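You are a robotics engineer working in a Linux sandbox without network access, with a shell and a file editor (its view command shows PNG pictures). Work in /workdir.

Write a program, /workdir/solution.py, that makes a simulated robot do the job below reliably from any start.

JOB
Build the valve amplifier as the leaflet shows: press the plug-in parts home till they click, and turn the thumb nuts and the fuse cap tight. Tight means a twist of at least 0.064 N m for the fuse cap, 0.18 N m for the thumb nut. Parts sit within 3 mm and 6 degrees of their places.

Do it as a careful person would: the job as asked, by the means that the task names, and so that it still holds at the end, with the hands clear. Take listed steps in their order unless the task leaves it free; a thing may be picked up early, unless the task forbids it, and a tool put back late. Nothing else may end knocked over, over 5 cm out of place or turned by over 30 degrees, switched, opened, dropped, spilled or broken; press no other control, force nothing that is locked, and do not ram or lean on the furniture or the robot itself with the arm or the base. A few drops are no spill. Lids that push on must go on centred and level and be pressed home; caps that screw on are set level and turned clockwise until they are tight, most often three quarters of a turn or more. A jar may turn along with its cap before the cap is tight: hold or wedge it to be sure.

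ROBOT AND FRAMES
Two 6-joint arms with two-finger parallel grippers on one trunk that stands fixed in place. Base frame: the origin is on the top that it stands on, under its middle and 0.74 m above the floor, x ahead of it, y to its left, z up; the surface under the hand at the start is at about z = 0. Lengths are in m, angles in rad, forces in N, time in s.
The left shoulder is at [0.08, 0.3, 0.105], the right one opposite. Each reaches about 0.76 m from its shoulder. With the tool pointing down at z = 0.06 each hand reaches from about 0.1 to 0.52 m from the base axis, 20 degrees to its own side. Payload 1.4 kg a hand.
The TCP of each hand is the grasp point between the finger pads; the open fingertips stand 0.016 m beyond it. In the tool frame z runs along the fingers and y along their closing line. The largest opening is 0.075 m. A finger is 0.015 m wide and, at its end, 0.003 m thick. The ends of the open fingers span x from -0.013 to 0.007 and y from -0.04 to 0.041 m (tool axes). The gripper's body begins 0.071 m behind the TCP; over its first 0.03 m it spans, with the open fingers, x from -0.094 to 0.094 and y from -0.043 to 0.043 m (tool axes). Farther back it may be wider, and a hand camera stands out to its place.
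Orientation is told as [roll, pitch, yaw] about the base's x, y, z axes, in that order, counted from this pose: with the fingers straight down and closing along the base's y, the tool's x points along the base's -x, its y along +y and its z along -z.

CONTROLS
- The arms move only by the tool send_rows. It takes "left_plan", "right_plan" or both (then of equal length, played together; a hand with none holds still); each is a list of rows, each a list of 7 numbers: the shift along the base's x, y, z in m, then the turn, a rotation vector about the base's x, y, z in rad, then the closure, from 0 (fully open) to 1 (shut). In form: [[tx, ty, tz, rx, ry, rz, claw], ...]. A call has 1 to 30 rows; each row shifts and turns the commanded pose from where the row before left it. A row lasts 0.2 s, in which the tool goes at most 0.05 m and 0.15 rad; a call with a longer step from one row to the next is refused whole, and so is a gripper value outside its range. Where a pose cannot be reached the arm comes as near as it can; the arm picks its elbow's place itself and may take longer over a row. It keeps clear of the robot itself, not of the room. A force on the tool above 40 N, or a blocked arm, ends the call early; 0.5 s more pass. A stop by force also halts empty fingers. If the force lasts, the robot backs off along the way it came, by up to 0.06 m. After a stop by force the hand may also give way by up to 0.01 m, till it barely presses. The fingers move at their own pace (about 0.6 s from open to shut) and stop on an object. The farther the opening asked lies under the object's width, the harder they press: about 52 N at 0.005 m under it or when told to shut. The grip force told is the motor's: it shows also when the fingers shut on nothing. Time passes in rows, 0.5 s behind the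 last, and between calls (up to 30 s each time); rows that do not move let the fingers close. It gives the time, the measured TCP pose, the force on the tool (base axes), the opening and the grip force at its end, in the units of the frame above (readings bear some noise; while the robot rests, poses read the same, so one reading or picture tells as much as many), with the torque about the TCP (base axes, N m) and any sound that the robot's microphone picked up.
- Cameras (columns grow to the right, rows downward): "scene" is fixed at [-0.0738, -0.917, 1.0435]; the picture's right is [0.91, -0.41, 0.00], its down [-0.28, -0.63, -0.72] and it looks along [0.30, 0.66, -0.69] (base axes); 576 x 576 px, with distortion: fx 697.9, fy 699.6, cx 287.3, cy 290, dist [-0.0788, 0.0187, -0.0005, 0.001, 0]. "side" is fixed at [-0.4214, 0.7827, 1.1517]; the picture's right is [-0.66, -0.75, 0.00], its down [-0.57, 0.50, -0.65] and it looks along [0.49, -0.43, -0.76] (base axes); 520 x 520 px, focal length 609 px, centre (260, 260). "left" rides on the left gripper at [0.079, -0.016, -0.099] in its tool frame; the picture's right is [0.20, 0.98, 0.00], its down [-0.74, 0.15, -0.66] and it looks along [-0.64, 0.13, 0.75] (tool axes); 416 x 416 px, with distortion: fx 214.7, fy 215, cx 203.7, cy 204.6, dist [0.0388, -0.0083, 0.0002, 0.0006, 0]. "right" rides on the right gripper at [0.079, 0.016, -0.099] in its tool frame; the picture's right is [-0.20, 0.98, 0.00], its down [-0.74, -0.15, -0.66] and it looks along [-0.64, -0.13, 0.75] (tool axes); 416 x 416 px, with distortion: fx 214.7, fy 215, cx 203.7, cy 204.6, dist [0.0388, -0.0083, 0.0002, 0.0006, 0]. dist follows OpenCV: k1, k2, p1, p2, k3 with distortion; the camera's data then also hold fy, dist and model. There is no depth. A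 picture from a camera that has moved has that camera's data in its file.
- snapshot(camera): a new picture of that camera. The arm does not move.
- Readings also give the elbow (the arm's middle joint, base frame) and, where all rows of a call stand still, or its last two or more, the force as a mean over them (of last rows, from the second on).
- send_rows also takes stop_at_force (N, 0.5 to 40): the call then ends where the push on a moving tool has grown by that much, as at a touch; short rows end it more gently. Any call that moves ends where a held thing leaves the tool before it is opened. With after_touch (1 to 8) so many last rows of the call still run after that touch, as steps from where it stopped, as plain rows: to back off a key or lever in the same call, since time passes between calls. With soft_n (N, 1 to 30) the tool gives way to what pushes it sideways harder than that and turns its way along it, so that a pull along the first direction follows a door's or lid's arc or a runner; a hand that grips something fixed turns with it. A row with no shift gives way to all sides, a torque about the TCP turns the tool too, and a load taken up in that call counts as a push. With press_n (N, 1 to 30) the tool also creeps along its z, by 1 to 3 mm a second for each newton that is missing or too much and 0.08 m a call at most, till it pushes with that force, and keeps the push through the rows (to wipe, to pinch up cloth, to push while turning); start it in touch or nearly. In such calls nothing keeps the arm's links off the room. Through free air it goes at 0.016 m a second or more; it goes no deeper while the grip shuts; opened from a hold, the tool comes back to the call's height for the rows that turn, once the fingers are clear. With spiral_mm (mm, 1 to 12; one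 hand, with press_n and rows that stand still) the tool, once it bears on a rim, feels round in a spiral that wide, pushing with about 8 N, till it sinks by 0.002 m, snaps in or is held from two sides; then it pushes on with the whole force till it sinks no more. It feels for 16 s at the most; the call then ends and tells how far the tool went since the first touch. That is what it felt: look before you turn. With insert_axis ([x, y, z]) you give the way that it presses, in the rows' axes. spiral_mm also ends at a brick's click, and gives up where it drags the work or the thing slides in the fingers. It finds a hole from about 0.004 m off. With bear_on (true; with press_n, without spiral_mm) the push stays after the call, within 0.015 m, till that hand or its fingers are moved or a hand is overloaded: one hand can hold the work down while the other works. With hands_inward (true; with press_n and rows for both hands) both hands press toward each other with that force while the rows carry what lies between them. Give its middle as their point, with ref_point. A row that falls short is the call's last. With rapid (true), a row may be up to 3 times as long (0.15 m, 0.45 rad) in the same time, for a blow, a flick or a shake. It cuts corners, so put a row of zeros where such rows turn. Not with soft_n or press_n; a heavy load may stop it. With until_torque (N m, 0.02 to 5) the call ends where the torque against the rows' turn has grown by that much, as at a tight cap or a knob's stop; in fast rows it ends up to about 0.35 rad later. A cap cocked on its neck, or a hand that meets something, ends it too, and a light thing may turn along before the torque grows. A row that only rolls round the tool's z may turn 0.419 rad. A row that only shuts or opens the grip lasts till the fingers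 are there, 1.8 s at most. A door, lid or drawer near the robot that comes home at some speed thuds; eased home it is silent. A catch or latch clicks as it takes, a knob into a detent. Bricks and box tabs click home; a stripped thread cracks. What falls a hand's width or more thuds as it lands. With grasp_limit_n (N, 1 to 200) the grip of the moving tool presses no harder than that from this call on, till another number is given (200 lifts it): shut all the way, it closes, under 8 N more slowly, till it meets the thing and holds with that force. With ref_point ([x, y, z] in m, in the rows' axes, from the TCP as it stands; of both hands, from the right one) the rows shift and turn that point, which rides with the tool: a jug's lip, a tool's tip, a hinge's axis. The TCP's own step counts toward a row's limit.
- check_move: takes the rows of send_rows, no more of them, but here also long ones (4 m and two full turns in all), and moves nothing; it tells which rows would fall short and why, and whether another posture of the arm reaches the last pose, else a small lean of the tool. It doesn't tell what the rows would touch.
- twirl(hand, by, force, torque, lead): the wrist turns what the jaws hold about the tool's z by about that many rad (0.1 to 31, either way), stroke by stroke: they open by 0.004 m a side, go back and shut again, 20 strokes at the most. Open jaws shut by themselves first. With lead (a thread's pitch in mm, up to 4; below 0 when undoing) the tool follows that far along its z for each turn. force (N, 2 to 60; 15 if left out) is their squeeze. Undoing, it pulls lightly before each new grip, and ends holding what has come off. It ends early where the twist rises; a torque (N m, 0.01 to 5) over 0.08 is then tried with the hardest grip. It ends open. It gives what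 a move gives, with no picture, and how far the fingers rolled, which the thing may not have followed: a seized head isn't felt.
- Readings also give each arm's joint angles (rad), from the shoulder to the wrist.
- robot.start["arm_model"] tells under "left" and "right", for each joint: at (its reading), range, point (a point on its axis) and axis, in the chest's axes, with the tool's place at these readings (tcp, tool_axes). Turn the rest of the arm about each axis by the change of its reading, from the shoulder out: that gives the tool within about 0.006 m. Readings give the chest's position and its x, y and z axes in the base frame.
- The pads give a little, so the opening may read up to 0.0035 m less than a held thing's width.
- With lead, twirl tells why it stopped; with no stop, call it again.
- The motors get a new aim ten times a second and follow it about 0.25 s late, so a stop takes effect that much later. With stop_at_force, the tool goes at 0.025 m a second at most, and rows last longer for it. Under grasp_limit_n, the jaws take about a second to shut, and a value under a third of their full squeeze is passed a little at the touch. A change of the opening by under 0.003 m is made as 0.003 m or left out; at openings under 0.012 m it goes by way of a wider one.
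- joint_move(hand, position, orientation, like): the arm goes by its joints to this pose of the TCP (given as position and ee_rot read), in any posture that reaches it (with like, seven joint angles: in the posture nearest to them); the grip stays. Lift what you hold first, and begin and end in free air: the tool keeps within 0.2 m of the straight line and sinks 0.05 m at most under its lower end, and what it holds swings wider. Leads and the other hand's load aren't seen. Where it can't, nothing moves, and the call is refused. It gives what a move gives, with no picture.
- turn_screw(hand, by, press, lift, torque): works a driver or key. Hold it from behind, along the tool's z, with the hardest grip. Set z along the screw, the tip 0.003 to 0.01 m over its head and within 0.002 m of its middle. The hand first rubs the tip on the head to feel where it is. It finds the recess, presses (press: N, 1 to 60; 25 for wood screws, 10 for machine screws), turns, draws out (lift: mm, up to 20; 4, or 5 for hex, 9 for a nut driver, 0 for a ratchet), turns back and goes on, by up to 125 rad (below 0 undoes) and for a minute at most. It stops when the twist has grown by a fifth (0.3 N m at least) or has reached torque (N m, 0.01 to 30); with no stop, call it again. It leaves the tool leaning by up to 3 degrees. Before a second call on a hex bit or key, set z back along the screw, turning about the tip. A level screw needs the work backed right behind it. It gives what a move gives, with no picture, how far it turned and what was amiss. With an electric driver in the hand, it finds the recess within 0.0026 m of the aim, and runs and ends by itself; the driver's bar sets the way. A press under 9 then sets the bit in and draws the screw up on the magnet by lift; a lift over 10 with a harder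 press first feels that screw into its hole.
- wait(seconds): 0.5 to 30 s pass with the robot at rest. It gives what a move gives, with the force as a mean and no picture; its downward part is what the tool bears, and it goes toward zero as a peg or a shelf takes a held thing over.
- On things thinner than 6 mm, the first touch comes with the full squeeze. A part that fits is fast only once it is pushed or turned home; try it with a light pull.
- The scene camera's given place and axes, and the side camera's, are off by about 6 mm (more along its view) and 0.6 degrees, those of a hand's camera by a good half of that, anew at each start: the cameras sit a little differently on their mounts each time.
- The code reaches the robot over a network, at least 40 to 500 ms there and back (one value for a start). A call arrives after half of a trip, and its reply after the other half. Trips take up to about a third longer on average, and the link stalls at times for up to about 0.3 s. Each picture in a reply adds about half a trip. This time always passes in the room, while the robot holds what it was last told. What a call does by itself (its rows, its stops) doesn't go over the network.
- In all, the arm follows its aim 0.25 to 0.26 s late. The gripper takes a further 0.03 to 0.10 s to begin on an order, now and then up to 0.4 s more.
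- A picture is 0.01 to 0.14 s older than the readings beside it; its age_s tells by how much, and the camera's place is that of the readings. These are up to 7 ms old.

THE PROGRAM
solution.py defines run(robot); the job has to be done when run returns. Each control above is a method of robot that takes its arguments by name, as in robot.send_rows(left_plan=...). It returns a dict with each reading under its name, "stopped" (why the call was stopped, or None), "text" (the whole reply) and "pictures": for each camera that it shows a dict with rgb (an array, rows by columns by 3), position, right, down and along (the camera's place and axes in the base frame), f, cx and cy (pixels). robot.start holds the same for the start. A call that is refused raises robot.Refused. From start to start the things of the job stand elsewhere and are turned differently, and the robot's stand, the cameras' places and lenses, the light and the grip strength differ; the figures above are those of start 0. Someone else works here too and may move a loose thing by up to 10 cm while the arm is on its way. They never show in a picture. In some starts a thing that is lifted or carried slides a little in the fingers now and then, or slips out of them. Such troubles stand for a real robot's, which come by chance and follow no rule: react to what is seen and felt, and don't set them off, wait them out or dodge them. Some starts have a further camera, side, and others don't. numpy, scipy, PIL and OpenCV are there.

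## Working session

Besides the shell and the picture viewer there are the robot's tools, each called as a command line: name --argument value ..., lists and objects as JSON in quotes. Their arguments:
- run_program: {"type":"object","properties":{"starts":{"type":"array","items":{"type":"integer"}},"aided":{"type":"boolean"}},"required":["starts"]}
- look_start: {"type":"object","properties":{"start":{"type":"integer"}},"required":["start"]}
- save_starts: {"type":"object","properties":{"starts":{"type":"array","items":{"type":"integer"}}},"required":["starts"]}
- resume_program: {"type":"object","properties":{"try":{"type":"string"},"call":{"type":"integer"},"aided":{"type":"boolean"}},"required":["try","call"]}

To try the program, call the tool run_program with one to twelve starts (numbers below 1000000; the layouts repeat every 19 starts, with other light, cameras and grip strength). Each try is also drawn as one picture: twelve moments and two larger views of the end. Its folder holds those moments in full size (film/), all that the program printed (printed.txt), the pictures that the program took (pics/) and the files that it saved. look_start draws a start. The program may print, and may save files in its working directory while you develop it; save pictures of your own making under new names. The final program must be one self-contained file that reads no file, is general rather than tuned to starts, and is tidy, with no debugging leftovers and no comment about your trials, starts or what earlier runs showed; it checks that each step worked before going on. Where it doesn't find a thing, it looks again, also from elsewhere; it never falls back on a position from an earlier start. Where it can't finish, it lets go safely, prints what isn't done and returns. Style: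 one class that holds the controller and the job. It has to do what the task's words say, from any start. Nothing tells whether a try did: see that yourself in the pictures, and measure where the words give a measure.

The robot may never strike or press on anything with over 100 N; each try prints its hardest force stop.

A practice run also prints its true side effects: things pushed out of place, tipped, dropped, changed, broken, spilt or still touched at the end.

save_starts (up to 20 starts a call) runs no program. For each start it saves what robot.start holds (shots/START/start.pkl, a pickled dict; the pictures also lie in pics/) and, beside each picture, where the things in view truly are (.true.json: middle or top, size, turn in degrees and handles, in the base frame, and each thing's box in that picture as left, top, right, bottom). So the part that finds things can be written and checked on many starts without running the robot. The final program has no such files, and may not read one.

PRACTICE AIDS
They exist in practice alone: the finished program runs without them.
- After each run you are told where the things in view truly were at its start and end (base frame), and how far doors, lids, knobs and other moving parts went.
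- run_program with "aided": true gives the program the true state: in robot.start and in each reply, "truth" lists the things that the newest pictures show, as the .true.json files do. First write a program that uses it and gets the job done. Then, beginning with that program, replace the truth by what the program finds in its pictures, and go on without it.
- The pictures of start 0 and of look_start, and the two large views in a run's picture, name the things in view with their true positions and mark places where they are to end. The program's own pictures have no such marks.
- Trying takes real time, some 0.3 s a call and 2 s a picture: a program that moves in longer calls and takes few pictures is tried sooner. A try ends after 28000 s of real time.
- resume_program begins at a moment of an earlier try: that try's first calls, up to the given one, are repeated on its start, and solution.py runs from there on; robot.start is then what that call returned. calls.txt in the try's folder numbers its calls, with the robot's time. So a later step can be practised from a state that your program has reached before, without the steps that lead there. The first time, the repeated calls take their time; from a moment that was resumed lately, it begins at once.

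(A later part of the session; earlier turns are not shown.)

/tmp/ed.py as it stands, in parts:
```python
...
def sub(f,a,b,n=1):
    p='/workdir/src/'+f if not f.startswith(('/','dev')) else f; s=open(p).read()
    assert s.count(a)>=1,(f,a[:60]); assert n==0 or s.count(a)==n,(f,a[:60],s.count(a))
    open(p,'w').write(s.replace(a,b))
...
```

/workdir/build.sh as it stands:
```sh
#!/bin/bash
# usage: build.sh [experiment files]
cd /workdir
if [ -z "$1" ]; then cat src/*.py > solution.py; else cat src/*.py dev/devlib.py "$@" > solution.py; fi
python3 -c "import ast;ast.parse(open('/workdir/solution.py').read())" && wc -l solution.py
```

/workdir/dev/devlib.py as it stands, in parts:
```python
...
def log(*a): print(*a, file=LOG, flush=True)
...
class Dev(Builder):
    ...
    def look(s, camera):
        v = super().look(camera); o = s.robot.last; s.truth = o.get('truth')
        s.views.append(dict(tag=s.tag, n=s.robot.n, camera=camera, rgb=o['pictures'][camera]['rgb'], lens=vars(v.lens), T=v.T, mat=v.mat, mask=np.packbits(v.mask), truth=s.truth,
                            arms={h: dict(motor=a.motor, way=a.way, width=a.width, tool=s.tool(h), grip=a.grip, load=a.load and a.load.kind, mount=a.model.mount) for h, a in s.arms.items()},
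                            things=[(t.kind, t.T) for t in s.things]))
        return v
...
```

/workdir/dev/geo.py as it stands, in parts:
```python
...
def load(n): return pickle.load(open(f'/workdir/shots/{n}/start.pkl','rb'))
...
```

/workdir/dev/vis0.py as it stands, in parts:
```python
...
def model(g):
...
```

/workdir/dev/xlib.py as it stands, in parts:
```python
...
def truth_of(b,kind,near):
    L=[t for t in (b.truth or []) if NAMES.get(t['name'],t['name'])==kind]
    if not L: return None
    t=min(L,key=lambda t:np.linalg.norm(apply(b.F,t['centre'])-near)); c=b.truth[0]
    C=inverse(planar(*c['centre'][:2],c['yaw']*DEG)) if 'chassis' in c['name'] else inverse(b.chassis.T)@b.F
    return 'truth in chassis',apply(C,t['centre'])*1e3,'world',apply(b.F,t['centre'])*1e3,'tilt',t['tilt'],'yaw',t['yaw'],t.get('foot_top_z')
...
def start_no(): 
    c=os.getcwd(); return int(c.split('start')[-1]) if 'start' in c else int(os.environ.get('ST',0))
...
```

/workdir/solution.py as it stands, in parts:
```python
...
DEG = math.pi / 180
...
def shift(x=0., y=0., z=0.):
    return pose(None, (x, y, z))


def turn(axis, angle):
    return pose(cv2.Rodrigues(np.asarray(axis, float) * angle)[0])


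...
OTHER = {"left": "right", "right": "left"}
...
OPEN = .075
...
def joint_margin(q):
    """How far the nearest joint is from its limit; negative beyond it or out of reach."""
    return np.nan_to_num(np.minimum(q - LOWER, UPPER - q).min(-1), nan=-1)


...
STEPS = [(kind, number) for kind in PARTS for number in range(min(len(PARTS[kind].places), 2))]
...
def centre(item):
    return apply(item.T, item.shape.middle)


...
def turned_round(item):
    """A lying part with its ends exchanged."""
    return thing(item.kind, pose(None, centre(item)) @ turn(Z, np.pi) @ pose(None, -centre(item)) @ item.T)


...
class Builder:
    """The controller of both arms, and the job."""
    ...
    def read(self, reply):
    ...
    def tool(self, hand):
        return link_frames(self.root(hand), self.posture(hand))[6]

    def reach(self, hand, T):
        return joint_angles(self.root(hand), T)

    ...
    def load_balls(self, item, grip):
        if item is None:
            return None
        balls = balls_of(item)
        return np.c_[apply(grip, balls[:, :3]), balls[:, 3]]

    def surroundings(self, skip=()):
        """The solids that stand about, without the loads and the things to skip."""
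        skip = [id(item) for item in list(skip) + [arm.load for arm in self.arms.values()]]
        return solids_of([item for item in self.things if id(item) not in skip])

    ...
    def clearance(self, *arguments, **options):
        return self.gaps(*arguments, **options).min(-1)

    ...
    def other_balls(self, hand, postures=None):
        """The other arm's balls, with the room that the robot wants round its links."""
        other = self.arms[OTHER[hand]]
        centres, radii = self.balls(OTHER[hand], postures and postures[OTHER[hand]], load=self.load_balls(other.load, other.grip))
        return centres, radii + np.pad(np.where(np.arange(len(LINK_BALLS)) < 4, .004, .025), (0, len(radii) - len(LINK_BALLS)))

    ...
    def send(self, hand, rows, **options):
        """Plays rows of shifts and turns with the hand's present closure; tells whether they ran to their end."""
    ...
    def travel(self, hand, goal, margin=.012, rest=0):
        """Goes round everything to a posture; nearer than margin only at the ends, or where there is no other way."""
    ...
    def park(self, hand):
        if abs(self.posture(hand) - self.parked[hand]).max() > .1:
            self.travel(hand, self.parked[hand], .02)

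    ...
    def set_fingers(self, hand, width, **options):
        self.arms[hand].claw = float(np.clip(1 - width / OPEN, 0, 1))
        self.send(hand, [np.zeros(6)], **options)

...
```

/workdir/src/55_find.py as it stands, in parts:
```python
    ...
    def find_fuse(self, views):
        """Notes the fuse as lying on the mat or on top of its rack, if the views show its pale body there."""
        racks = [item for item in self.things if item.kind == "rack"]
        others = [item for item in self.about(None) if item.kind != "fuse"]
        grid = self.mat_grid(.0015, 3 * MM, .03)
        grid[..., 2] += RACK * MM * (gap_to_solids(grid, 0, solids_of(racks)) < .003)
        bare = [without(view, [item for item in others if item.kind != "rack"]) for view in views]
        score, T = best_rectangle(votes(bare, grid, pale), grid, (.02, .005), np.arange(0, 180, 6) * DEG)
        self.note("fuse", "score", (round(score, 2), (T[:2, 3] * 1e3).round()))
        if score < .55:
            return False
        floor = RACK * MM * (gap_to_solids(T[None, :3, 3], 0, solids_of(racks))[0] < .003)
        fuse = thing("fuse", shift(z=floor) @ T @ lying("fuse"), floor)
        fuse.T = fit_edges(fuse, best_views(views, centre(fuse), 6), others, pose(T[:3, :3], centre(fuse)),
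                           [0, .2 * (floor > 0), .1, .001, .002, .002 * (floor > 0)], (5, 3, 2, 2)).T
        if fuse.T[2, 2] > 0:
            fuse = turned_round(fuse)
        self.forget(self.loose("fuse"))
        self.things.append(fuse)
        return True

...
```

```bash
cd /workdir; cat dev/devlib.py dev/xlib.py dev/x14.py dev/x15.py dev/x16.py; cat dev/m1.sh dev/m1.py
```

```text
# ======== development only
import pickle, time, json
np.set_printoptions(precision=1, suppress=True, linewidth=200)
class Spy:
    def __init__(s, robot):
        s._r = robot; s.Refused=getattr(robot,'Refused',KeyError); s.start = robot.start; s.calls = []; s.n = 0; s.last = robot.start; s.f = open('calls_log.txt', 'w')
    def __getattr__(s, name):
        f = getattr(s._r, name)
        def g(**kw):
            o = f(**kw); s.n += 1; s.last = o
            opts = {k: (v if not k.endswith('_plan') else len(v)) for k, v in kw.items()}
            extra = [l for l in o.get('text', '').split('\n') if not l.startswith(('left', 'right', 'chest', 't:'))]
            odd=[l for l in extra if name!='snapshot' and not l.startswith(('stops so far','heard: snap')) and 'torque grew' not in l and l.strip()]
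            if odd: log('   TEXT n',s.n,name,str(odd)[:300])
            print(s.n, 't=%s' % o.get('t'), name, opts, o.get('stopped'), extra if name != 'snapshot' else '', file=s.f, flush=True)
            return o
        return g
LOG = open('log.txt', 'w')
def log(*a): print(*a, file=LOG, flush=True)
def mm(T): return (np.asarray(T)[:3, 3] * 1e3).round(1)
def tw(T): d = to_twist(T); return np.r_[d[:3] / DEG, d[3:] * 1e3].round(1)
class Stream:
    def __init__(s, name): s.f = open(name, 'wb'); s.n = 0
    def append(s, d): pickle.dump(d, s.f); s.f.flush(); s.n += 1
    def __len__(s): return s.n
class Dev(Builder):
    reply = None
    def __init__(s, robot):
        s.views = Stream('views.pkl'); s.lags = []; s.truth = robot.start.get('truth'); s.tag = ''
        super().__init__(Spy(robot)); s.reply = robot.start
    def look(s, camera):
        v = super().look(camera); o = s.robot.last; s.truth = o.get('truth')
        s.views.append(dict(tag=s.tag, n=s.robot.n, camera=camera, rgb=o['pictures'][camera]['rgb'], lens=vars(v.lens), T=v.T, mat=v.mat, mask=np.packbits(v.mask), truth=s.truth,
                            arms={h: dict(motor=a.motor, way=a.way, width=a.width, tool=s.tool(h), grip=a.grip, load=a.load and a.load.kind, mount=a.model.mount) for h, a in s.arms.items()},
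                            things=[(t.kind, t.T) for t in s.things]))
        return v
    def drive(s, hand, *legs, **kw):
        a = s.arms[hand]; m0, w0 = a.motor, a.way; r = super().drive(hand, *legs, **kw)
        s.lags.append(dict(hand=hand, m0=m0, w0=w0, m1=a.motor, w1=a.way, done=r, n=s.robot.n, err=legs[-1][-1] - s.posture(hand), load=a.load and a.load.kind, F=a.force, M=a.torque, kw=kw)); return r
    def save(s):
        pickle.dump(dict(lags=s.lags), open('dev.pkl', 'wb'))
    def state(s):
        return dict(arms={h: {**vars(a), 'model': vars(a.model), 'load': [id(t) for t in s.things].index(id(a.load)) if a.load else None} for h, a in s.arms.items()},
                    things=[{k: v for k, v in vars(t).items() if k not in ('shape','rivals')} for t in s.things], fitted={k:[id(t) for t in s.things].index(id(v)) for k,v in s.fitted.items()}, cameras=s.cameras, mats=s.mats, lenses={k: vars(l) for k, l in s.lenses.items()})
    def checkpoint(s, name):
        pickle.dump(s.state(), open(f'state_{name}.pkl', 'wb')); log('CHECKPOINT', name, 'call', s.robot.n)
    def restore(s, path):
        d = pickle.load(open(path, 'rb')); s.things = [Record(**{'fitted':False,'known_end':False,'gain':0,'rivals':[],**t}, shape=SHAPES[t['kind']]) for t in d['things']]; s.cameras = d['cameras']; s.lenses = {k: Record(**l) for k, l in d['lenses'].items()}
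        s.chassis = [t for t in s.things if t.kind == 'chassis'][0]; s.room = [t for t in s.things if t.kind == 'room'][0]; s.mats = d.get('mats', s.mats)
        s.fitted={k:s.things[i] for k,i in d.get('fitted',{}).items()}
        for h, a in d['arms'].items():
            s.arms[h] = Record(**{**a, 'model': Record(**a['model']), 'load': None if a['load'] is None else s.things[a['load']]})
def guarded(b, f):
    import traceback
    t = time.time()
    try: f(b)
    except Exception: traceback.print_exc(); log(traceback.format_exc())
    finally: b.save(); print('wall %.0f cpu %.0f calls %d pics %d' % (time.time() - t, time.process_time(), b.robot.n, len(b.views)))
def _note(s, what, kind, fit):
    if what=='blob': return log('  blob', kind.grid[kind.cells].mean(0)[:2]*1e3, int(kind.area*1e6), fit and (fit.kind, int(fit.gain), round(fit.density,2), round(float(fit.T[2,2]))))
    if what=='TROUBLE':
        import traceback; return log('TROUBLE n',s.robot.n,fit,[f.name for f in traceback.extract_tb(fit.__traceback__)][1:])
    if not hasattr(fit,'motion'): return log('  ', what, kind, fit)
    log('  ', what, kind, tw(fit.motion), '%.2f' % fit.share, fit.count)
def _trace(s, hand, what, place, peek=False):
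    a = s.arms[hand]; r = s.reply; t = None
    if not a.load: return log(what,'n',s.robot.n,'z %.1f'%(s.height(hand)*1e3),'F',a.force,'clicked',s.clicked)
    if what.startswith('press'): place=s.place
    s.place=place
    if peek and a.load and s.truth is not None and hasattr(s, 'F'):
        if s.robot.last.get('truth') is None or 'pictures' not in s.robot.last or not s.robot.last['pictures']: s.look(hand)
        t = truth_of(s, a.load.kind, centre(a.load))
    p = apply(inverse(s.chassis.T), place[:3, 3]) * [1, 1, 0] * 1e3
    log(what, 'n', s.robot.n, 'mid', apply(inverse(s.chassis.T), centre(a.load)) * 1e3 - p if a.load else '', 'TR', t and (t[1] - p, t[5], t[7]), 'F', a.force, 'M', np.round(a.torque * 100), 'w %.1f' % (a.width * 1e3),
        [l[:200] for l in r['text'].split('\n') if not l.startswith(('left', 'right', 'chest', 't:'))] or '')
Dev.note = _note; Dev.trace = _trace
def _slid(s, count, pull, x, y, z): print('[%.1fN %.1f %.1f %.1f]' % (pull, x * 1e3, y * 1e3, z * 1e3), end='', file=LOG, flush=True)
Dev.slid = _slid
def _stroke(s, hand, item, done, deg, T):
    a=s.arms[hand]; r=s.reply; log('   stroke',deg,'done',done,'err',tw(inverse(T)@s.tool(hand)),'F',a.force,'M',np.round(a.torque*100),'w %.1f'%(a.width*1e3),r['stopped'] or '',[l for l in r['text'].split('\n') if l.startswith('heard')] or '')
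Dev.stroke=_stroke
NAMES={'ceramic fuse':'fuse','output transformer':'transformer','valve guard':'guard','rectifier valve':'rectifier','screening can':'can','fluted knob':'knob','thumb nut':'nut'}
def truth_things(b,start):
    tr=json.load(open(f'/workdir/shots/{start}/pics/000_scene.true.json'))['things']; c=tr[0]
    F=b.chassis.T@inverse(planar(*c['centre'][:2],c['yaw']*DEG)); b.F=F; out=[]
    for t in tr[1:]:
        k=NAMES.get(t['name'],t['name']); s=SHAPES[k]
        T=pose(None,t['centre'])@turn(Z,t['yaw']*DEG)
        if t['tilt']>45: T=T@turn(Y,np.pi/2)
        out.append(thing(k,F@T@shift(*-s.middle)))
    return out
def truth_of(b,kind,near):
    L=[t for t in (b.truth or []) if NAMES.get(t['name'],t['name'])==kind]
    if not L: return None
    t=min(L,key=lambda t:np.linalg.norm(apply(b.F,t['centre'])-near)); c=b.truth[0]
    C=inverse(planar(*c['centre'][:2],c['yaw']*DEG)) if 'chassis' in c['name'] else inverse(b.chassis.T)@b.F
    return 'truth in chassis',apply(C,t['centre'])*1e3,'world',apply(b.F,t['centre'])*1e3,'tilt',t['tilt'],'yaw',t['yaw'],t.get('foot_top_z')
def rolls(T,h,n=24,tilts=(0,)):
    return np.array([T@turn(Z,a)@shift(z=h)@turn(Y,t*DEG)@DOWN for t in tilts for a in np.arange(n)*2*np.pi/n])
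def choose(b,hand,poses,lift,width,skip,rollpref=0):
    steps=np.array([[shift(z=z)@T for z in np.linspace(.005,lift,4)] for T in poses]); q=b.reach(hand,steps)
    gap=b.clearance(hand,q,b.surroundings(skip),width,None,b.balls(OTHER[hand])).min(1)
    sc=np.minimum(gap,.012)+.004*np.minimum(joint_margin(q).min(1),.2)-.001*abs(np.nan_to_num(q[:,0,5])-rollpref)
    k=int(np.argmax(sc))
    if gap[k]<.001: raise RuntimeError('no grasp')
    return poses[k]
def st(b,hand,tag,T=None):
    a=b.arms[hand]; r=b.reply
    log(tag,'n',b.robot.n,'tool',mm(inverse(b.chassis.T)@b.tool(hand)) if T is None else ('err',tw(inverse(T)@b.tool(hand))),'F',a.force,'M',np.round(a.torque*100),'w %.1f'%(a.width*1e3),'g',r[hand+'_grip_force'],
        [l[:250] for l in r['text'].split('\n') if not l.startswith(('left','right','chest','t:'))] or '')
def pick_up(b,hand,it,h,force,lift=.06,w=None):
    b.tag='pick '+it.kind; w=w or min(OPEN,2*it.shape.half[0]+.025)
    G=choose(b,hand,rolls(it.T,h),lift,w,[it]); b.arms[hand].claw=1-w/OPEN
    b.travel(hand,b.reach(hand,shift(z=lift)@G),rest=2); v=b.look(hand)
    f=fit_edges(it,[v],b.about(it),it.T,[0,0,0,.005,.005,.001],(10,6,3,2)); log('fit',it.kind,tw(f.motion),'%.2f'%f.share,f.count)
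    G=f.T@inverse(it.T)@G; it.T=f.T
    b.glide(hand,G,rest=1); st(b,hand,'at',G); b.settle(hand,G); st(b,hand,'settled',G); b.look(hand)
    b.set_fingers(hand,0,grasp_limit_n=force); st(b,hand,'shut',G); a=b.arms[hand]; a.load=it; a.grip=inverse(b.tool(hand))@it.T; log('grip',tw(a.grip@inverse(DOWN@shift(z=-h))))
    a.grip=DOWN@shift(z=-h); b.glide(hand,shift(z=lift)@G,rest=2); st(b,hand,'lifted'); in_hand(b,hand)
    if b.reply['stopped']: raise RuntimeError('lost')
def in_hand(b,hand,v=None):
    a=b.arms[hand]; v=v or b.look(hand); T=b.tool(hand)
    f=fit_edges(a.load,[v],b.about(a.load),T,[.01,.03,0,.002,.001,.001],(8,5,3,2)); log('in hand',tw(f.motion),'%.2f'%f.share,f.count,'model',apply(inverse(b.chassis.T),centre(a.load))*1e3,'world',centre(a.load)*1e3,truth_of(b,a.load.kind,centre(a.load)))
    return f
def sight(b,hand):
    v=b.look(hand); f=fit_edges(b.chassis,[v],b.about(b.chassis),v.T,[.01]*3+[.002]*3,(5,3,2,2)); a=b.arms[hand]
    M=b.chassis.T@inverse(f.T); T=b.tool(hand); log('sight',tw(inverse(T)@M@T),'%.2f'%f.share,f.count); a.trim=M@a.trim; v.T=M@v.T; b.read(b.reply); return v
def hover(b,hand,S,up,rollpref=0):
    a=b.arms[hand]; it=a.load; b.tag='place '+it.kind; h=a.grip[2,3]
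    G=choose(b,hand,rolls(S,h),up,a.width+.012,[it],rollpref); b.travel(hand,b.reach(hand,shift(z=up+.008)@G)); b.glide(hand,shift(z=up)@G,rest=2)
    in_hand(b,hand,sight(b,hand)); b.settle(hand,shift(z=up)@G); st(b,hand,'hover',shift(z=up)@G); return G
def let_go(b,hand,up=.035):
    a=b.arms[hand]; it=a.load; b.set_fingers(hand,min(OPEN,a.width+.014)); a.load=None; st(b,hand,'opened')
    T=shift(z=up)@b.tool(hand); b.glide(hand,T,rest=2); st(b,hand,'away',T); b.look(hand); log(truth_of(b,it.kind,centre(it))); a.trim=np.eye(4)
def find(b,kind,k=0): return [t for t in b.things if t.kind==kind][k]
def spot(b,x,y,z): return b.chassis.T@shift(x*MM,y*MM,z*MM)
def lying_truth(b,start):
    P=truth_things(b,start)
    for t in P:
        if abs(t.T[2,2])<.5:
            c=centre(t); ax=t.T[:3,2]
            if 'valve' in t.kind: ax=-t.T[:3,1]
            if t.kind=='capacitor': ax=-ax
            t.T=along(ax,c,Z)@shift(*-t.shape.middle)
    return P
def near(b,kind,x,y): return min([t for t in b.things if t.kind==kind],key=lambda t:np.hypot(*(centre(t)[:2]-[x,y])))
def place_of(b,kind,k): return b.chassis.T@shift(*PARTS[kind].places[k])

def setup16(b):
    b.restore('/workdir/runs/006_start16/state_cal.pkl'); b.things+=lying_truth(b,16)
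    b.things+=[thing('leaflet',shift(.58,-.07,0)@turn(Y,.4)),thing('rack',planar(.3475,.245,np.pi/2))]
def scan(b,h,P,span=4,step=.8):
    a=b.arms[h]; K=PARTS[a.load.kind]; b.check_load(h,b.sight(h)); b.glide(h,b.aim_at(h,shift(z=K.entry+.004)@P),rest=1); b.check_load(h,b.sight(h)); b.trace(h,'above',P)
    T0=b.aim_at(h,shift(z=K.entry+.004)@P); c=np.zeros(3); last=None
    for ax in (0,1):
        u=unit(T0[:3,ax]*[1,1,0]); res=[]; good=[]
        for d in np.arange(-span,span+.01,step):
            T=shift(*(c+u*d*MM))@T0; b.glide(h,T,rest=1); b.settle(h,T,a.grip[2,3],.4*MM,1); p0=(a.load.T-P)[:3,3]
            b.glide(h,shift(z=-.008)@b.tool(h),pace=.15,rest=1,touch=True); p=(a.load.T-P)[:3,3]; dz=(b.height(h)-K.entry)*1e3
            res.append('%.1f,%.1f:%.1f'%(p0@u*1e3,p0@np.cross(Z,u)*1e3,dz)); good.append((dz,p0@u))
            b.glide(h,shift(z=K.entry+.004-b.height(h))@b.tool(h))
        log('scan',ax,' '.join(res)); g=np.array(good); m=g[:,0]<g[:,0].min()+1.2; c=c+u*g[m,1].mean()
    T=shift(*c)@T0; b.glide(h,T,rest=1); b.settle(h,T,a.grip[2,3],.4*MM,2); b.look(h); b.trace(h,'best',P)
def press_test(b,h,P,zs=(3,1,-2,-5,-8,-11)):
    a=b.arms[h]; it=a.load; K=PARTS[it.kind]; T=shift(z=-b.height(h))@b.tool(h)
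    for z in zs:
        ok=b.glide(h,shift(z=K.seat+z*MM)@T,pace=.2,rest=2,touch=True); b.trace(h,'press %.0f'%z,P)
        if not ok or 'heard' in b.reply['text']: break
    b.glide(h,shift(z=b.height(h))@T,rest=1); b.let_go(h,shift(z=.05)@b.tool(h)); b.look(h); log(truth_of(b,it.kind,centre(it))); a.trim=np.eye(4)
def sweep(b,h,G,a0,a1,z0,z1,**kw):
    n=int(abs(a1-a0)/.15)+1
    P=np.array([shift(z=z0+(z1-z0)*k/n)@G@turn(Z,a0+(a1-a0)*k/n) for k in range(1,n+1)]); q=b.reach(h,P); assert (joint_margin(q-b.arms[h].model.zero)>0).all(),q
    r=b.drive(h,q,**kw); return r
def tr(b,h,it): b.look(h); t=truth_of(b,it.kind,centre(it)); log('   ',t and (t[1],t[5],t[7],t[8]))
import os
def start_no(): 
    c=os.getcwd(); return int(c.split('start')[-1]) if 'start' in c else int(os.environ.get('ST',0))
def setF(b,robot):
    c=(robot.start.get('truth') or [None])[0]
    if c: b.F=b.chassis.T@inverse(planar(*c['centre'][:2],c['yaw']*DEG))
def step(b,kind,k):
    log('=====',kind,k,'t',b.reply['t']); b.tag=kind; b.checkpoint('%s%d'%(kind.replace(' ',''),k))
    try: b.do_step(kind,k)
    except RuntimeError as e:
        log('TROUBLE',e); print(kind,k,e)
        if 'where it was' not in str(e): raise
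        b.do_step(kind,k)
    if hasattr(b,'F'): tr(b,min(HANDS,key=lambda h:np.linalg.norm(b.tool(h)[:3,3]-centre(b.fitted[kind,k]))),b.fitted[kind,k])

_step=Builder.do_step
def do_step(b,kind,k):
    log('=====',kind,k,'t',b.robot.last.get('t') or b.reply['t']); b.tag=kind
    if not os.path.exists('state_%s%d.pkl'%(kind.replace(' ',''),k)): b.checkpoint('%s%d'%(kind.replace(' ',''),k))
    _step(b,kind,k)
    if hasattr(b,'F'): tr(b,min(HANDS,key=lambda h:np.linalg.norm(b.tool(h)[:3,3]-centre(b.fitted[kind,k]))),b.fitted[kind,k])
_survey=Builder.survey
def survey(b):
    first=not hasattr(b,'surveyed'); b.surveyed=1; b.tag='survey'
    if first: setF(b,b.robot)
    V=_survey(b); log('SURVEY',{k:b.surplus(k) for k in PARTS if b.surplus(k)})
    if first: b.checkpoint('survey')
    return V
Dev.do_step=do_step; Dev.survey=survey
def job(b): b.run(); print('fitted',len(b.fitted))
def run(robot): guarded(Dev(robot), job)

_step=Builder.do_step
def do_step(b,kind,k):
    log('=====',kind,k,'t',b.robot.last.get('t') or b.reply['t']); b.tag=kind
    if not os.path.exists('state_%s%d.pkl'%(kind.replace(' ',''),k)): b.checkpoint('%s%d'%(kind.replace(' ',''),k))
    _step(b,kind,k)
    if hasattr(b,'F'): tr(b,min(HANDS,key=lambda h:np.linalg.norm(b.tool(h)[:3,3]-centre(b.fitted[kind,k]))),b.fitted[kind,k])
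_survey=Builder.survey
def survey(b):
    first=not hasattr(b,'surveyed'); b.surveyed=1; b.tag='survey'
    if first: setF(b,b.robot)
    V=_survey(b); log('SURVEY',{k:b.surplus(k) for k in PARTS if b.surplus(k)})
    if first: b.checkpoint('survey')
    return V
Dev.do_step=do_step; Dev.survey=survey
def job(b): b.run(); print('fitted',len(b.fitted))
def run(robot): guarded(Dev(robot), job)

STEPS[:]=[s for s in STEPS if s in (('transformer',0),('nut',0),('fuse',0),('fuse cap',0),('guard',0),('nut',2),('knob',0),('knob',1))]
_bring=Builder.bring
def bring(b,hand,place,whim):
    a=b.arms[hand]; key=(a.load.kind,round(place[0,3],3),round(place[1,3],3)); done=b.__dict__.setdefault('dropped',set())
    if key not in done:
        done.add(key); R=np.random.default_rng(start_no()*100+len(done)); k=a.load.kind
        for _ in range(20):
            up=R.uniform(.005,.06); ang=R.uniform(-55,55)*(k!='guard'); T=shift(z=up)@b.tool(hand)@turn(Y,ang*DEG)
            if k in('fuse','guard'): T=shift(*R.uniform(-.07,.07,2))@T
            q=b.reach(hand,T)
            if joint_margin(q-a.model.zero)>.05 and b.clearance(hand,[q],b.surroundings(),None,b.load_balls(a.load,a.grip),b.other_balls(hand))[0]>.01:
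                b.travel(hand,q); break
        b.set_fingers(hand,min(a.width+.02,OPEN)); b.send(hand,[np.zeros(6)]*6); b.set_fingers(hand,0); b.look(hand)
        log('DROPPED',k,'up %.0f ang %.0f'%(up*1e3,ang),centre(a.load)*1e3,truth_of(b,k,centre(a.load)))
        raise RuntimeError('test drop')
    return _bring(b,hand,place,whim)
Dev.bring=bring
import builtins
def print(*a,**k):
    if 'file' in k or not str(a[0]).startswith('Trouble'): builtins.print(*a,**k)

def flip(b,item,hand):
    a=b.arms[hand]; F=shift(z=2*item.shape.middle[2])@turn(X,np.pi)
    item.T=item.T@F; a.grip=a.grip@F; a.taken=a.taken@F
def truly(b,item):
    return truth_of(b,item.kind,centre(item))
def one(b,kind):
    b.tag='flip '+kind; log('=====',kind)
    opts=[(b.plan_pick(h,it,*any_grasps(it)),it) for it in b.loose(kind) for h in HANDS]
    plan,item=min(opts,key=lambda o:o[0].cost); b.in_work=item
    b.pick_up(item,plan); flip(b,item,plan.hand)
    chk=b.check_load; b.check_load=lambda h,v:None
    try:
        b.hand_over(plan.hand,*top_grasps(kind)); b.set_down(OTHER[plan.hand])
    finally: del b.check_load
    b.tag='head '+kind; at=centre(item); b.look_round(at,.08)
    it=min(b.loose(),key=lambda t:np.linalg.norm(centre(t)-at)); log('NOTED',it.kind,round(it.T[2,2],1),(centre(it)-at)*1e3,truly(b,item))
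    b.tag='near '+kind
    for _ in range(4):
        g,c=all_round(kind,*top_grasps(kind)); up=thing(kind,shift(*centre(it)[:2])); keep=b.things; b.things=[t for t in keep if t is not it]
        plan=min((b.plan_pick(h,up,g,c+3*b.random.random(len(c))) for h in HANDS),key=lambda p:p.cost); b.things=keep
        if np.isfinite(plan.cost):
            b.arms[plan.hand].claw=1-plan.width/OPEN
            b.look_from(plan.hand,b.reach(plan.hand,up.T@plan.held@shift(z=-.045)),.012); log('near',truly(b,item))
def job(b):
    b.find_chassis(); b.calibrate(); setF(b,b.robot); b.tag='survey'; b.survey(); b.checkpoint('survey')
    for kind in ('nut','fuse cap','knob','transformer'):
        try: one(b,kind)
        except Exception as e:
            b.note('TROUBLE','',e); print(kind,e); b.recover()
    b.checkpoint('flipped')
def run(robot): guarded(Dev(robot), job)
cd /workdir; cp solution.py /tmp/sol_mock.py; A=(); B=(); i=0; for s in "$@"; do if (( i%2 )); then B+=($s); else A+=($s); fi; i=$((i+1)); done
export OMP_NUM_THREADS=1 OPENBLAS_NUM_THREADS=1 SOL=/tmp/sol_mock.py
python3 dev/m1.py "${A[@]}" > /tmp/o1 2>&1 & python3 dev/m1.py "${B[@]}" > /tmp/o2 2>&1; wait; cat /tmp/o1 /tmp/o2 | sort -n
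# offline planning over layouts with the stand-in: m1.py layouts...
__name__='x'; exec(open('/workdir/dev/mock.py').read())
def fake(b):
    b.locate=lambda item,view:True; b.check_load=lambda h,v:0; b.sight=lambda h:0; b.look=lambda c:0; b.survey=b.search=lambda *a:0
    def inspect(it): it.known_end=True; return True
    b.inspect=inspect
    def feel_in(h,P): b.glide(h,b.aim_at(h,shift(z=PARTS[b.arms[h].load.kind].entry-.005)@P)); return True
    def slide_down(h,P): b.glide(h,b.aim_at(h,shift(z=PARTS[b.arms[h].load.kind].rest)@P)); return b.height(h)
    old=b.travel
    def travel(h,goal,margin=.012,**kw):
        try: old(h,goal,margin,**kw)
        except RuntimeError:
            if os.environ.get('D'):
                a=b.arms[h]; W=max(a.width,OPEN*(1-a.claw)); print('   TRAVEL',h,margin,a.load and a.load.kind)
                for q in (b.posture(h),goal):
                    g=b.gaps(h,[q],b.surroundings(),W,b.load_balls(a.load,a.grip),b.other_balls(h))[0]; k=g.argmin(); c,r=b.balls(h,q,W,b.load_balls(a.load,a.grip))
                    d=[(round(gap_to_solids(c[k+3][None],r[k+3],solids_of([t]))[0]*1e3),t.kind) for t in b.things if t is not a.load]
                    print('     q',q.round(2).tolist(),'jm %.2f'%joint_margin(q-a.model.zero),'tcp',mm(link_frames(b.root(h),q)[6]),'gap %.1f'%(g.min()*1e3),'ball',k+3,c[k+3]*1e3,min(d))
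            raise
    b.travel=travel
    b.feel_in=lambda h,P,s: slide_down(h,P)>0
for L in map(int,sys.argv[1:]):
    m=Mock(); b=Dev(m); m.b=b; b.restore(f'/workdir/dev/states/{L}.pkl'); b.things.append(thing('bases',np.eye(4))); sync(m,b); fake(b); notes=[]; b.note=lambda *a:notes.append(a); t0=time.time(); out=[]
    for kind,k in STEPS:
        P=b.chassis.T@shift(*PARTS[kind].places[k]); notes.clear(); s=''
        try:
            h=b.fetch(kind,P); it=b.arms[h].load; b.insert(h,P)
            if PARTS[kind].fix=='screw': p=b.plan_strokes(it,P); s=' %s%d@%d'%(p.hand[0],5*len(p.tools),round(math.asin(p.lean[2,0])/DEG))
        except RuntimeError as e:
            import traceback; s=' !!'+str(e)+str([f.name for f in traceback.extract_tb(e.__traceback__)][1:]); b.checkpoint(f'fail_{L}_{kind[:3]}{k}')
            for a in b.arms.values():
                if a.load: b.forget([a.load]); a.load=None
            b.things.append(thing(kind,shift(z=PARTS[kind].seat)@P)); b.things[-1].fitted=True
            for hh in HANDS: m.q[hh]=m.cmd[hh]=PARKED[hh].copy(); m.w[hh]=OPEN; b.arms[hh].claw=0; b.read(m.out()); b.arms[hh].aim=b.arms[hh].motor
        f=notes[0][2]; best=min(f.values(),key=lambda x:x[1]); r=[n[2] for n in notes if n[0]=='route']; rl=[n[2] for n in notes if n[0] in('relay','spot')]; br=[n[2] for n in notes if n[0]=='bring']
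        if rl: out.append('R'*sum(n[0]=='spot' for n in notes)+''.join('~%d'%n[2][2] for n in notes if n[0]=='spot' and n[2][2])+''.join('_%d'%(n[2]*1e3) for n in notes if n[0]=='spare' and n[2]<.04)+''.join('(%s %s)'%(n[1],n[2][1]) for n in notes if n[0]=='relay' and n[2][1]>5))
        if best[1]>2.5 or '!!' in s or (s and int(s[2:].split('@')[0])<100) or (r and r[-1][1]>4) or (br and br[0]>2): out.append(f" {kind}{k} fit{best[1]} route{r[-1][1] if r else ''} bring{br}{s};")
    print(L,'%.0fs'%m.t,'cpu %.0f'%(time.time()-t0),''.join(out).replace('np.float64','').replace("'",''),flush=True)
```

```bash
cd /workdir; sed -i "s/{'fitted':False,'known_end':False,'gain':0,'rivals':\[\],\*\*t}/{'fitted':False,'known_end':False,'gain':0,'rivals':[],'floor':0.,'stood_up':False,**t}/" dev/devlib.py; grep -c stood_up dev/devlib.py; ./build.sh dev/xlib.py dev/x14.py; D=1 timeout 570 dev/m1.sh $(seq 0 18) | cut -c1-260
```

```text
1
2431 solution.py
    h=b.fetch(kind,P); it=b.arms[h].load; b.insert(h,P)
    h=b.fetch(kind,P); it=b.arms[h].load; b.insert(h,P)
  File "/workdir/dev/m1.py", line 27, in <module>
  File "/workdir/dev/m1.py", line 27, in <module>
  File "<string>", line 1724, in pick_up
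  File "<string>", line 1724, in pick_up
  File "<string>", line 1931, in fetch
  File "<string>", line 1931, in fetch
  File "<string>", line 806, in brightness
  File "<string>", line 806, in brightness
  File "<string>", line 809, in relief
  File "<string>", line 809, in relief
  File "<string>", line 820, in on_its_head
  File "<string>", line 820, in on_its_head
AttributeError: 'int' object has no attribute 'image'. Did you mean: 'imag'?
AttributeError: 'int' object has no attribute 'image'. Did you mean: 'imag'?
Traceback (most recent call last):
Traceback (most recent call last):
```

```bash
cd /workdir; sed -i "s/^def fake(b):/on_its_head=lambda item,view,others:item.T[2,2]<0\ndef fake(b):/" dev/m1.py; head -5 dev/mock.py | cut -c1-200; D=1 timeout 570 dev/m1.sh $(seq 0 18) | cut -c1-260
```

```text
# runs solution.py's job on a kinematic stand-in; usage: mock.py [state.pkl]
import sys,os,pickle
os.makedirs('/tmp/mock',exist_ok=True); os.chdir('/tmp/mock')
exec(open(os.environ.get('SOL','/workdir/solution.py')).read())
class Mock:
0 749s cpu 19 RRRR output valve1 fit1.1 route4.6 bring[(0.3)];R guard0 fit2.0 route5.5 bring[(2.5)]; nut2 fit2.6 route3.6 bring[(1.8)] l80@-15;
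1 683s cpu 16 R capacitor0 fit0.6 route4.2 bring[(1.5)];R
2 806s cpu 23 RRR_22RR_28RR
3 840s cpu 24 RRRR_28RRRR
4 891s cpu 29 RRRRRR_28RR_34RRR_28R
5 752s cpu 20 RRRRRRR(nut inf) knob1 fit1.1 route4.1 bring[(0.2)];
6 705s cpu 24 RRR
7 664s cpu 16 RR knob0 fit4.3 route4.3 bring[(3.0)];
8 837s cpu 25 RRR_22 input valve0 fit0.6 route4.1 bring[(1.2)];R_28R(output valve 9.4)(output valve 9.0)RRR
9 883s cpu 27 RRRRRRRRRRR knob1 fit2.7 route2.7 bring[(1.5)];
10 841s cpu 25 RRR_28R_28R_28RRRRR
11 681s cpu 23 RR(input valve inf)(input valve 6.0)
12 853s cpu 24 RRRRRRR_22RR nut3 fit1.6 route bring[] !!no nut is to be seen[fetch];R
13 684s cpu 21 RR
14 674s cpu 20 RRR(knob inf)
15 690s cpu 19 R transformer1 fit2.8 route2.8 bring[(0.8)]; nut1 fit2.7 route2.7 bring[(0.8)] r75@-15;R
16 662s cpu 16 R output valve1 fit1.1 route5.0 bring[(0.6)];
17 684s cpu 18 RR rectifier0 fit1.3 route4.4 bring[(0.0)];R
18 747s cpu 24 RRR_22R output valve1 fit0.8 route4.4 bring[(0.5)];R
```

```bash
cd /workdir; ls runs | sed 's/_start.*//' | uniq -c | tail -14; for r in 026 027 028 029 030; do grep -h "^TROUBLE" runs/${r}_*/log.txt | sed 's/TROUBLE n [0-9]* //; s/\[.*//' | sort | uniq -c | sort -rn | head -12; echo; done
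```

```text
      1 019
      1 020
     10 021
     12 022
      1 023
      6 024
      6 025
      1 026
      1 027
     12 028
      4 029
     12 030
      8 031
      6 032


     11 the left hand misses the nut that it is to turn 
      9 the right hand missed the nut 
      8 the left hand missed the output valve 
      7 no room on the mat for the capacitor 
      7 no hand gets hold of the input valve 
      4 the right hand misses the nut that it is to turn 
      3 no room on the mat for the can 
      3 no can is to be seen 
      3 no camera gets a close view 
      2 the rectifier is not where it was 
      2 the nut is not where it was 
      2 the left hand missed the input valve 


     12 no camera gets a close view 
     10 out of the right arm's reach 
      5 the right hand missed the fuse 
      4 the left hand missed the fuse 
      3 something is in the way of the right hand 
      3 something is in the way of the left hand 
      2 the rectifier does not go into its place 
      2 the output valve is not where it was 
      2 the nut has slid in the right hand 
      2 the can is not where it was 
      1 the transformer is not where it was 
      1 the right arm was stopped: stopped in row 5 (right hand): the held thing left the tool; the commanded pose is now the measured one 
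```

```bash
cd /workdir; cat > /tmp/e.py <<'EOF'
exec(open('/workdir/dev/ed.py').read())
sub('55_find.py','''                           [0, .2 * (floor > 0), .1, .001, .002, .002 * (floor > 0)], (5, 3, 2, 2)).T
        if fuse.T[2, 2] > 0:
            fuse = turned_round(fuse)
''','''                           [0, 0, .1, .001, .002, 0], (5, 3, 2, 2)).T
''')
EOF
python3 /tmp/e.py
cat > build.sh <<'EOF'
#!/bin/bash
# usage: build.sh [experiment files]; without any, the final program (development hooks taken out)
cd /workdir
if [ -z "$1" ]; then cat src/*.py | grep -v '^ *self\.\(note\|trace\|slid\|stroke\)(' > solution.py; else cat src/*.py dev/devlib.py "$@" > solution.py; fi
python3 -c "import ast;ast.parse(open('/workdir/solution.py').read())" && wc -l solution.py
EOF
cat > dev/x15.py <<'EOF'

exec(open('/workdir/dev/x14.py').read())
STEPS[:]=[s for s in STEPS if s in (('transformer',0),('nut',0),('fuse',0),('fuse cap',0),('input valve',0),('guard',0),('nut',2),('knob',0),('knob',1))]
_bring=Builder.bring
def bring(b,hand,place,whim):
    a=b.arms[hand]; key=(a.load.kind,round(place[0,3],3),round(place[1,3],3)); done=b.__dict__.setdefault('dropped',set())
    if key not in done:
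        done.add(key); R=np.random.default_rng(start_no()*100+len(done)); k=a.load.kind
        if (start_no()+len(done))%3==0 or k=='fuse' or k=='guard':
            over=k!='guard' and R.random()<.35
            if over:
                _bring(b,hand,place,whim); b.park(OTHER[hand])
            for _ in range(200):
                up=R.uniform(.005,.06); ang=R.uniform(-40,40)*(k!='guard'); T=shift(z=up)@b.tool(hand)@turn(Y,ang*DEG)
                if over: T=shift(*R.uniform(-.1,.1,2))@T
                elif k in('fuse','guard'): T=shift(*R.uniform(-.07,.07,2))@T
                q=b.reach(hand,T)
                if joint_margin(q-a.model.zero)>.05 and b.clearance(hand,[q],b.surroundings(),None,b.load_balls(a.load,a.grip),b.other_balls(hand))[0]>.01:
                    b.travel(hand,q); break
            b.set_fingers(hand,min(a.width+.02,OPEN)); b.send(hand,[np.zeros(6)]*6); b.set_fingers(hand,0); b.look(hand)
            log('DROPPED',k,'over' if over else '','up %.0f ang %.0f'%(up*1e3,ang),centre(a.load)*1e3,truth_of(b,k,centre(a.load)))
            raise RuntimeError('test drop')
    return _bring(b,hand,place,whim)
Dev.bring=bring
import builtins
def print(*a,**k):
    if 'file' in k or not str(a[0]).startswith('Trouble'): builtins.print(*a,**k)
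EOF
sed -i "s#^exec(open('/workdir/dev/x14.py').read())##" dev/x15.py; ./build.sh dev/xlib.py dev/x14.py dev/x15.py
```

```text
2456 solution.py
```

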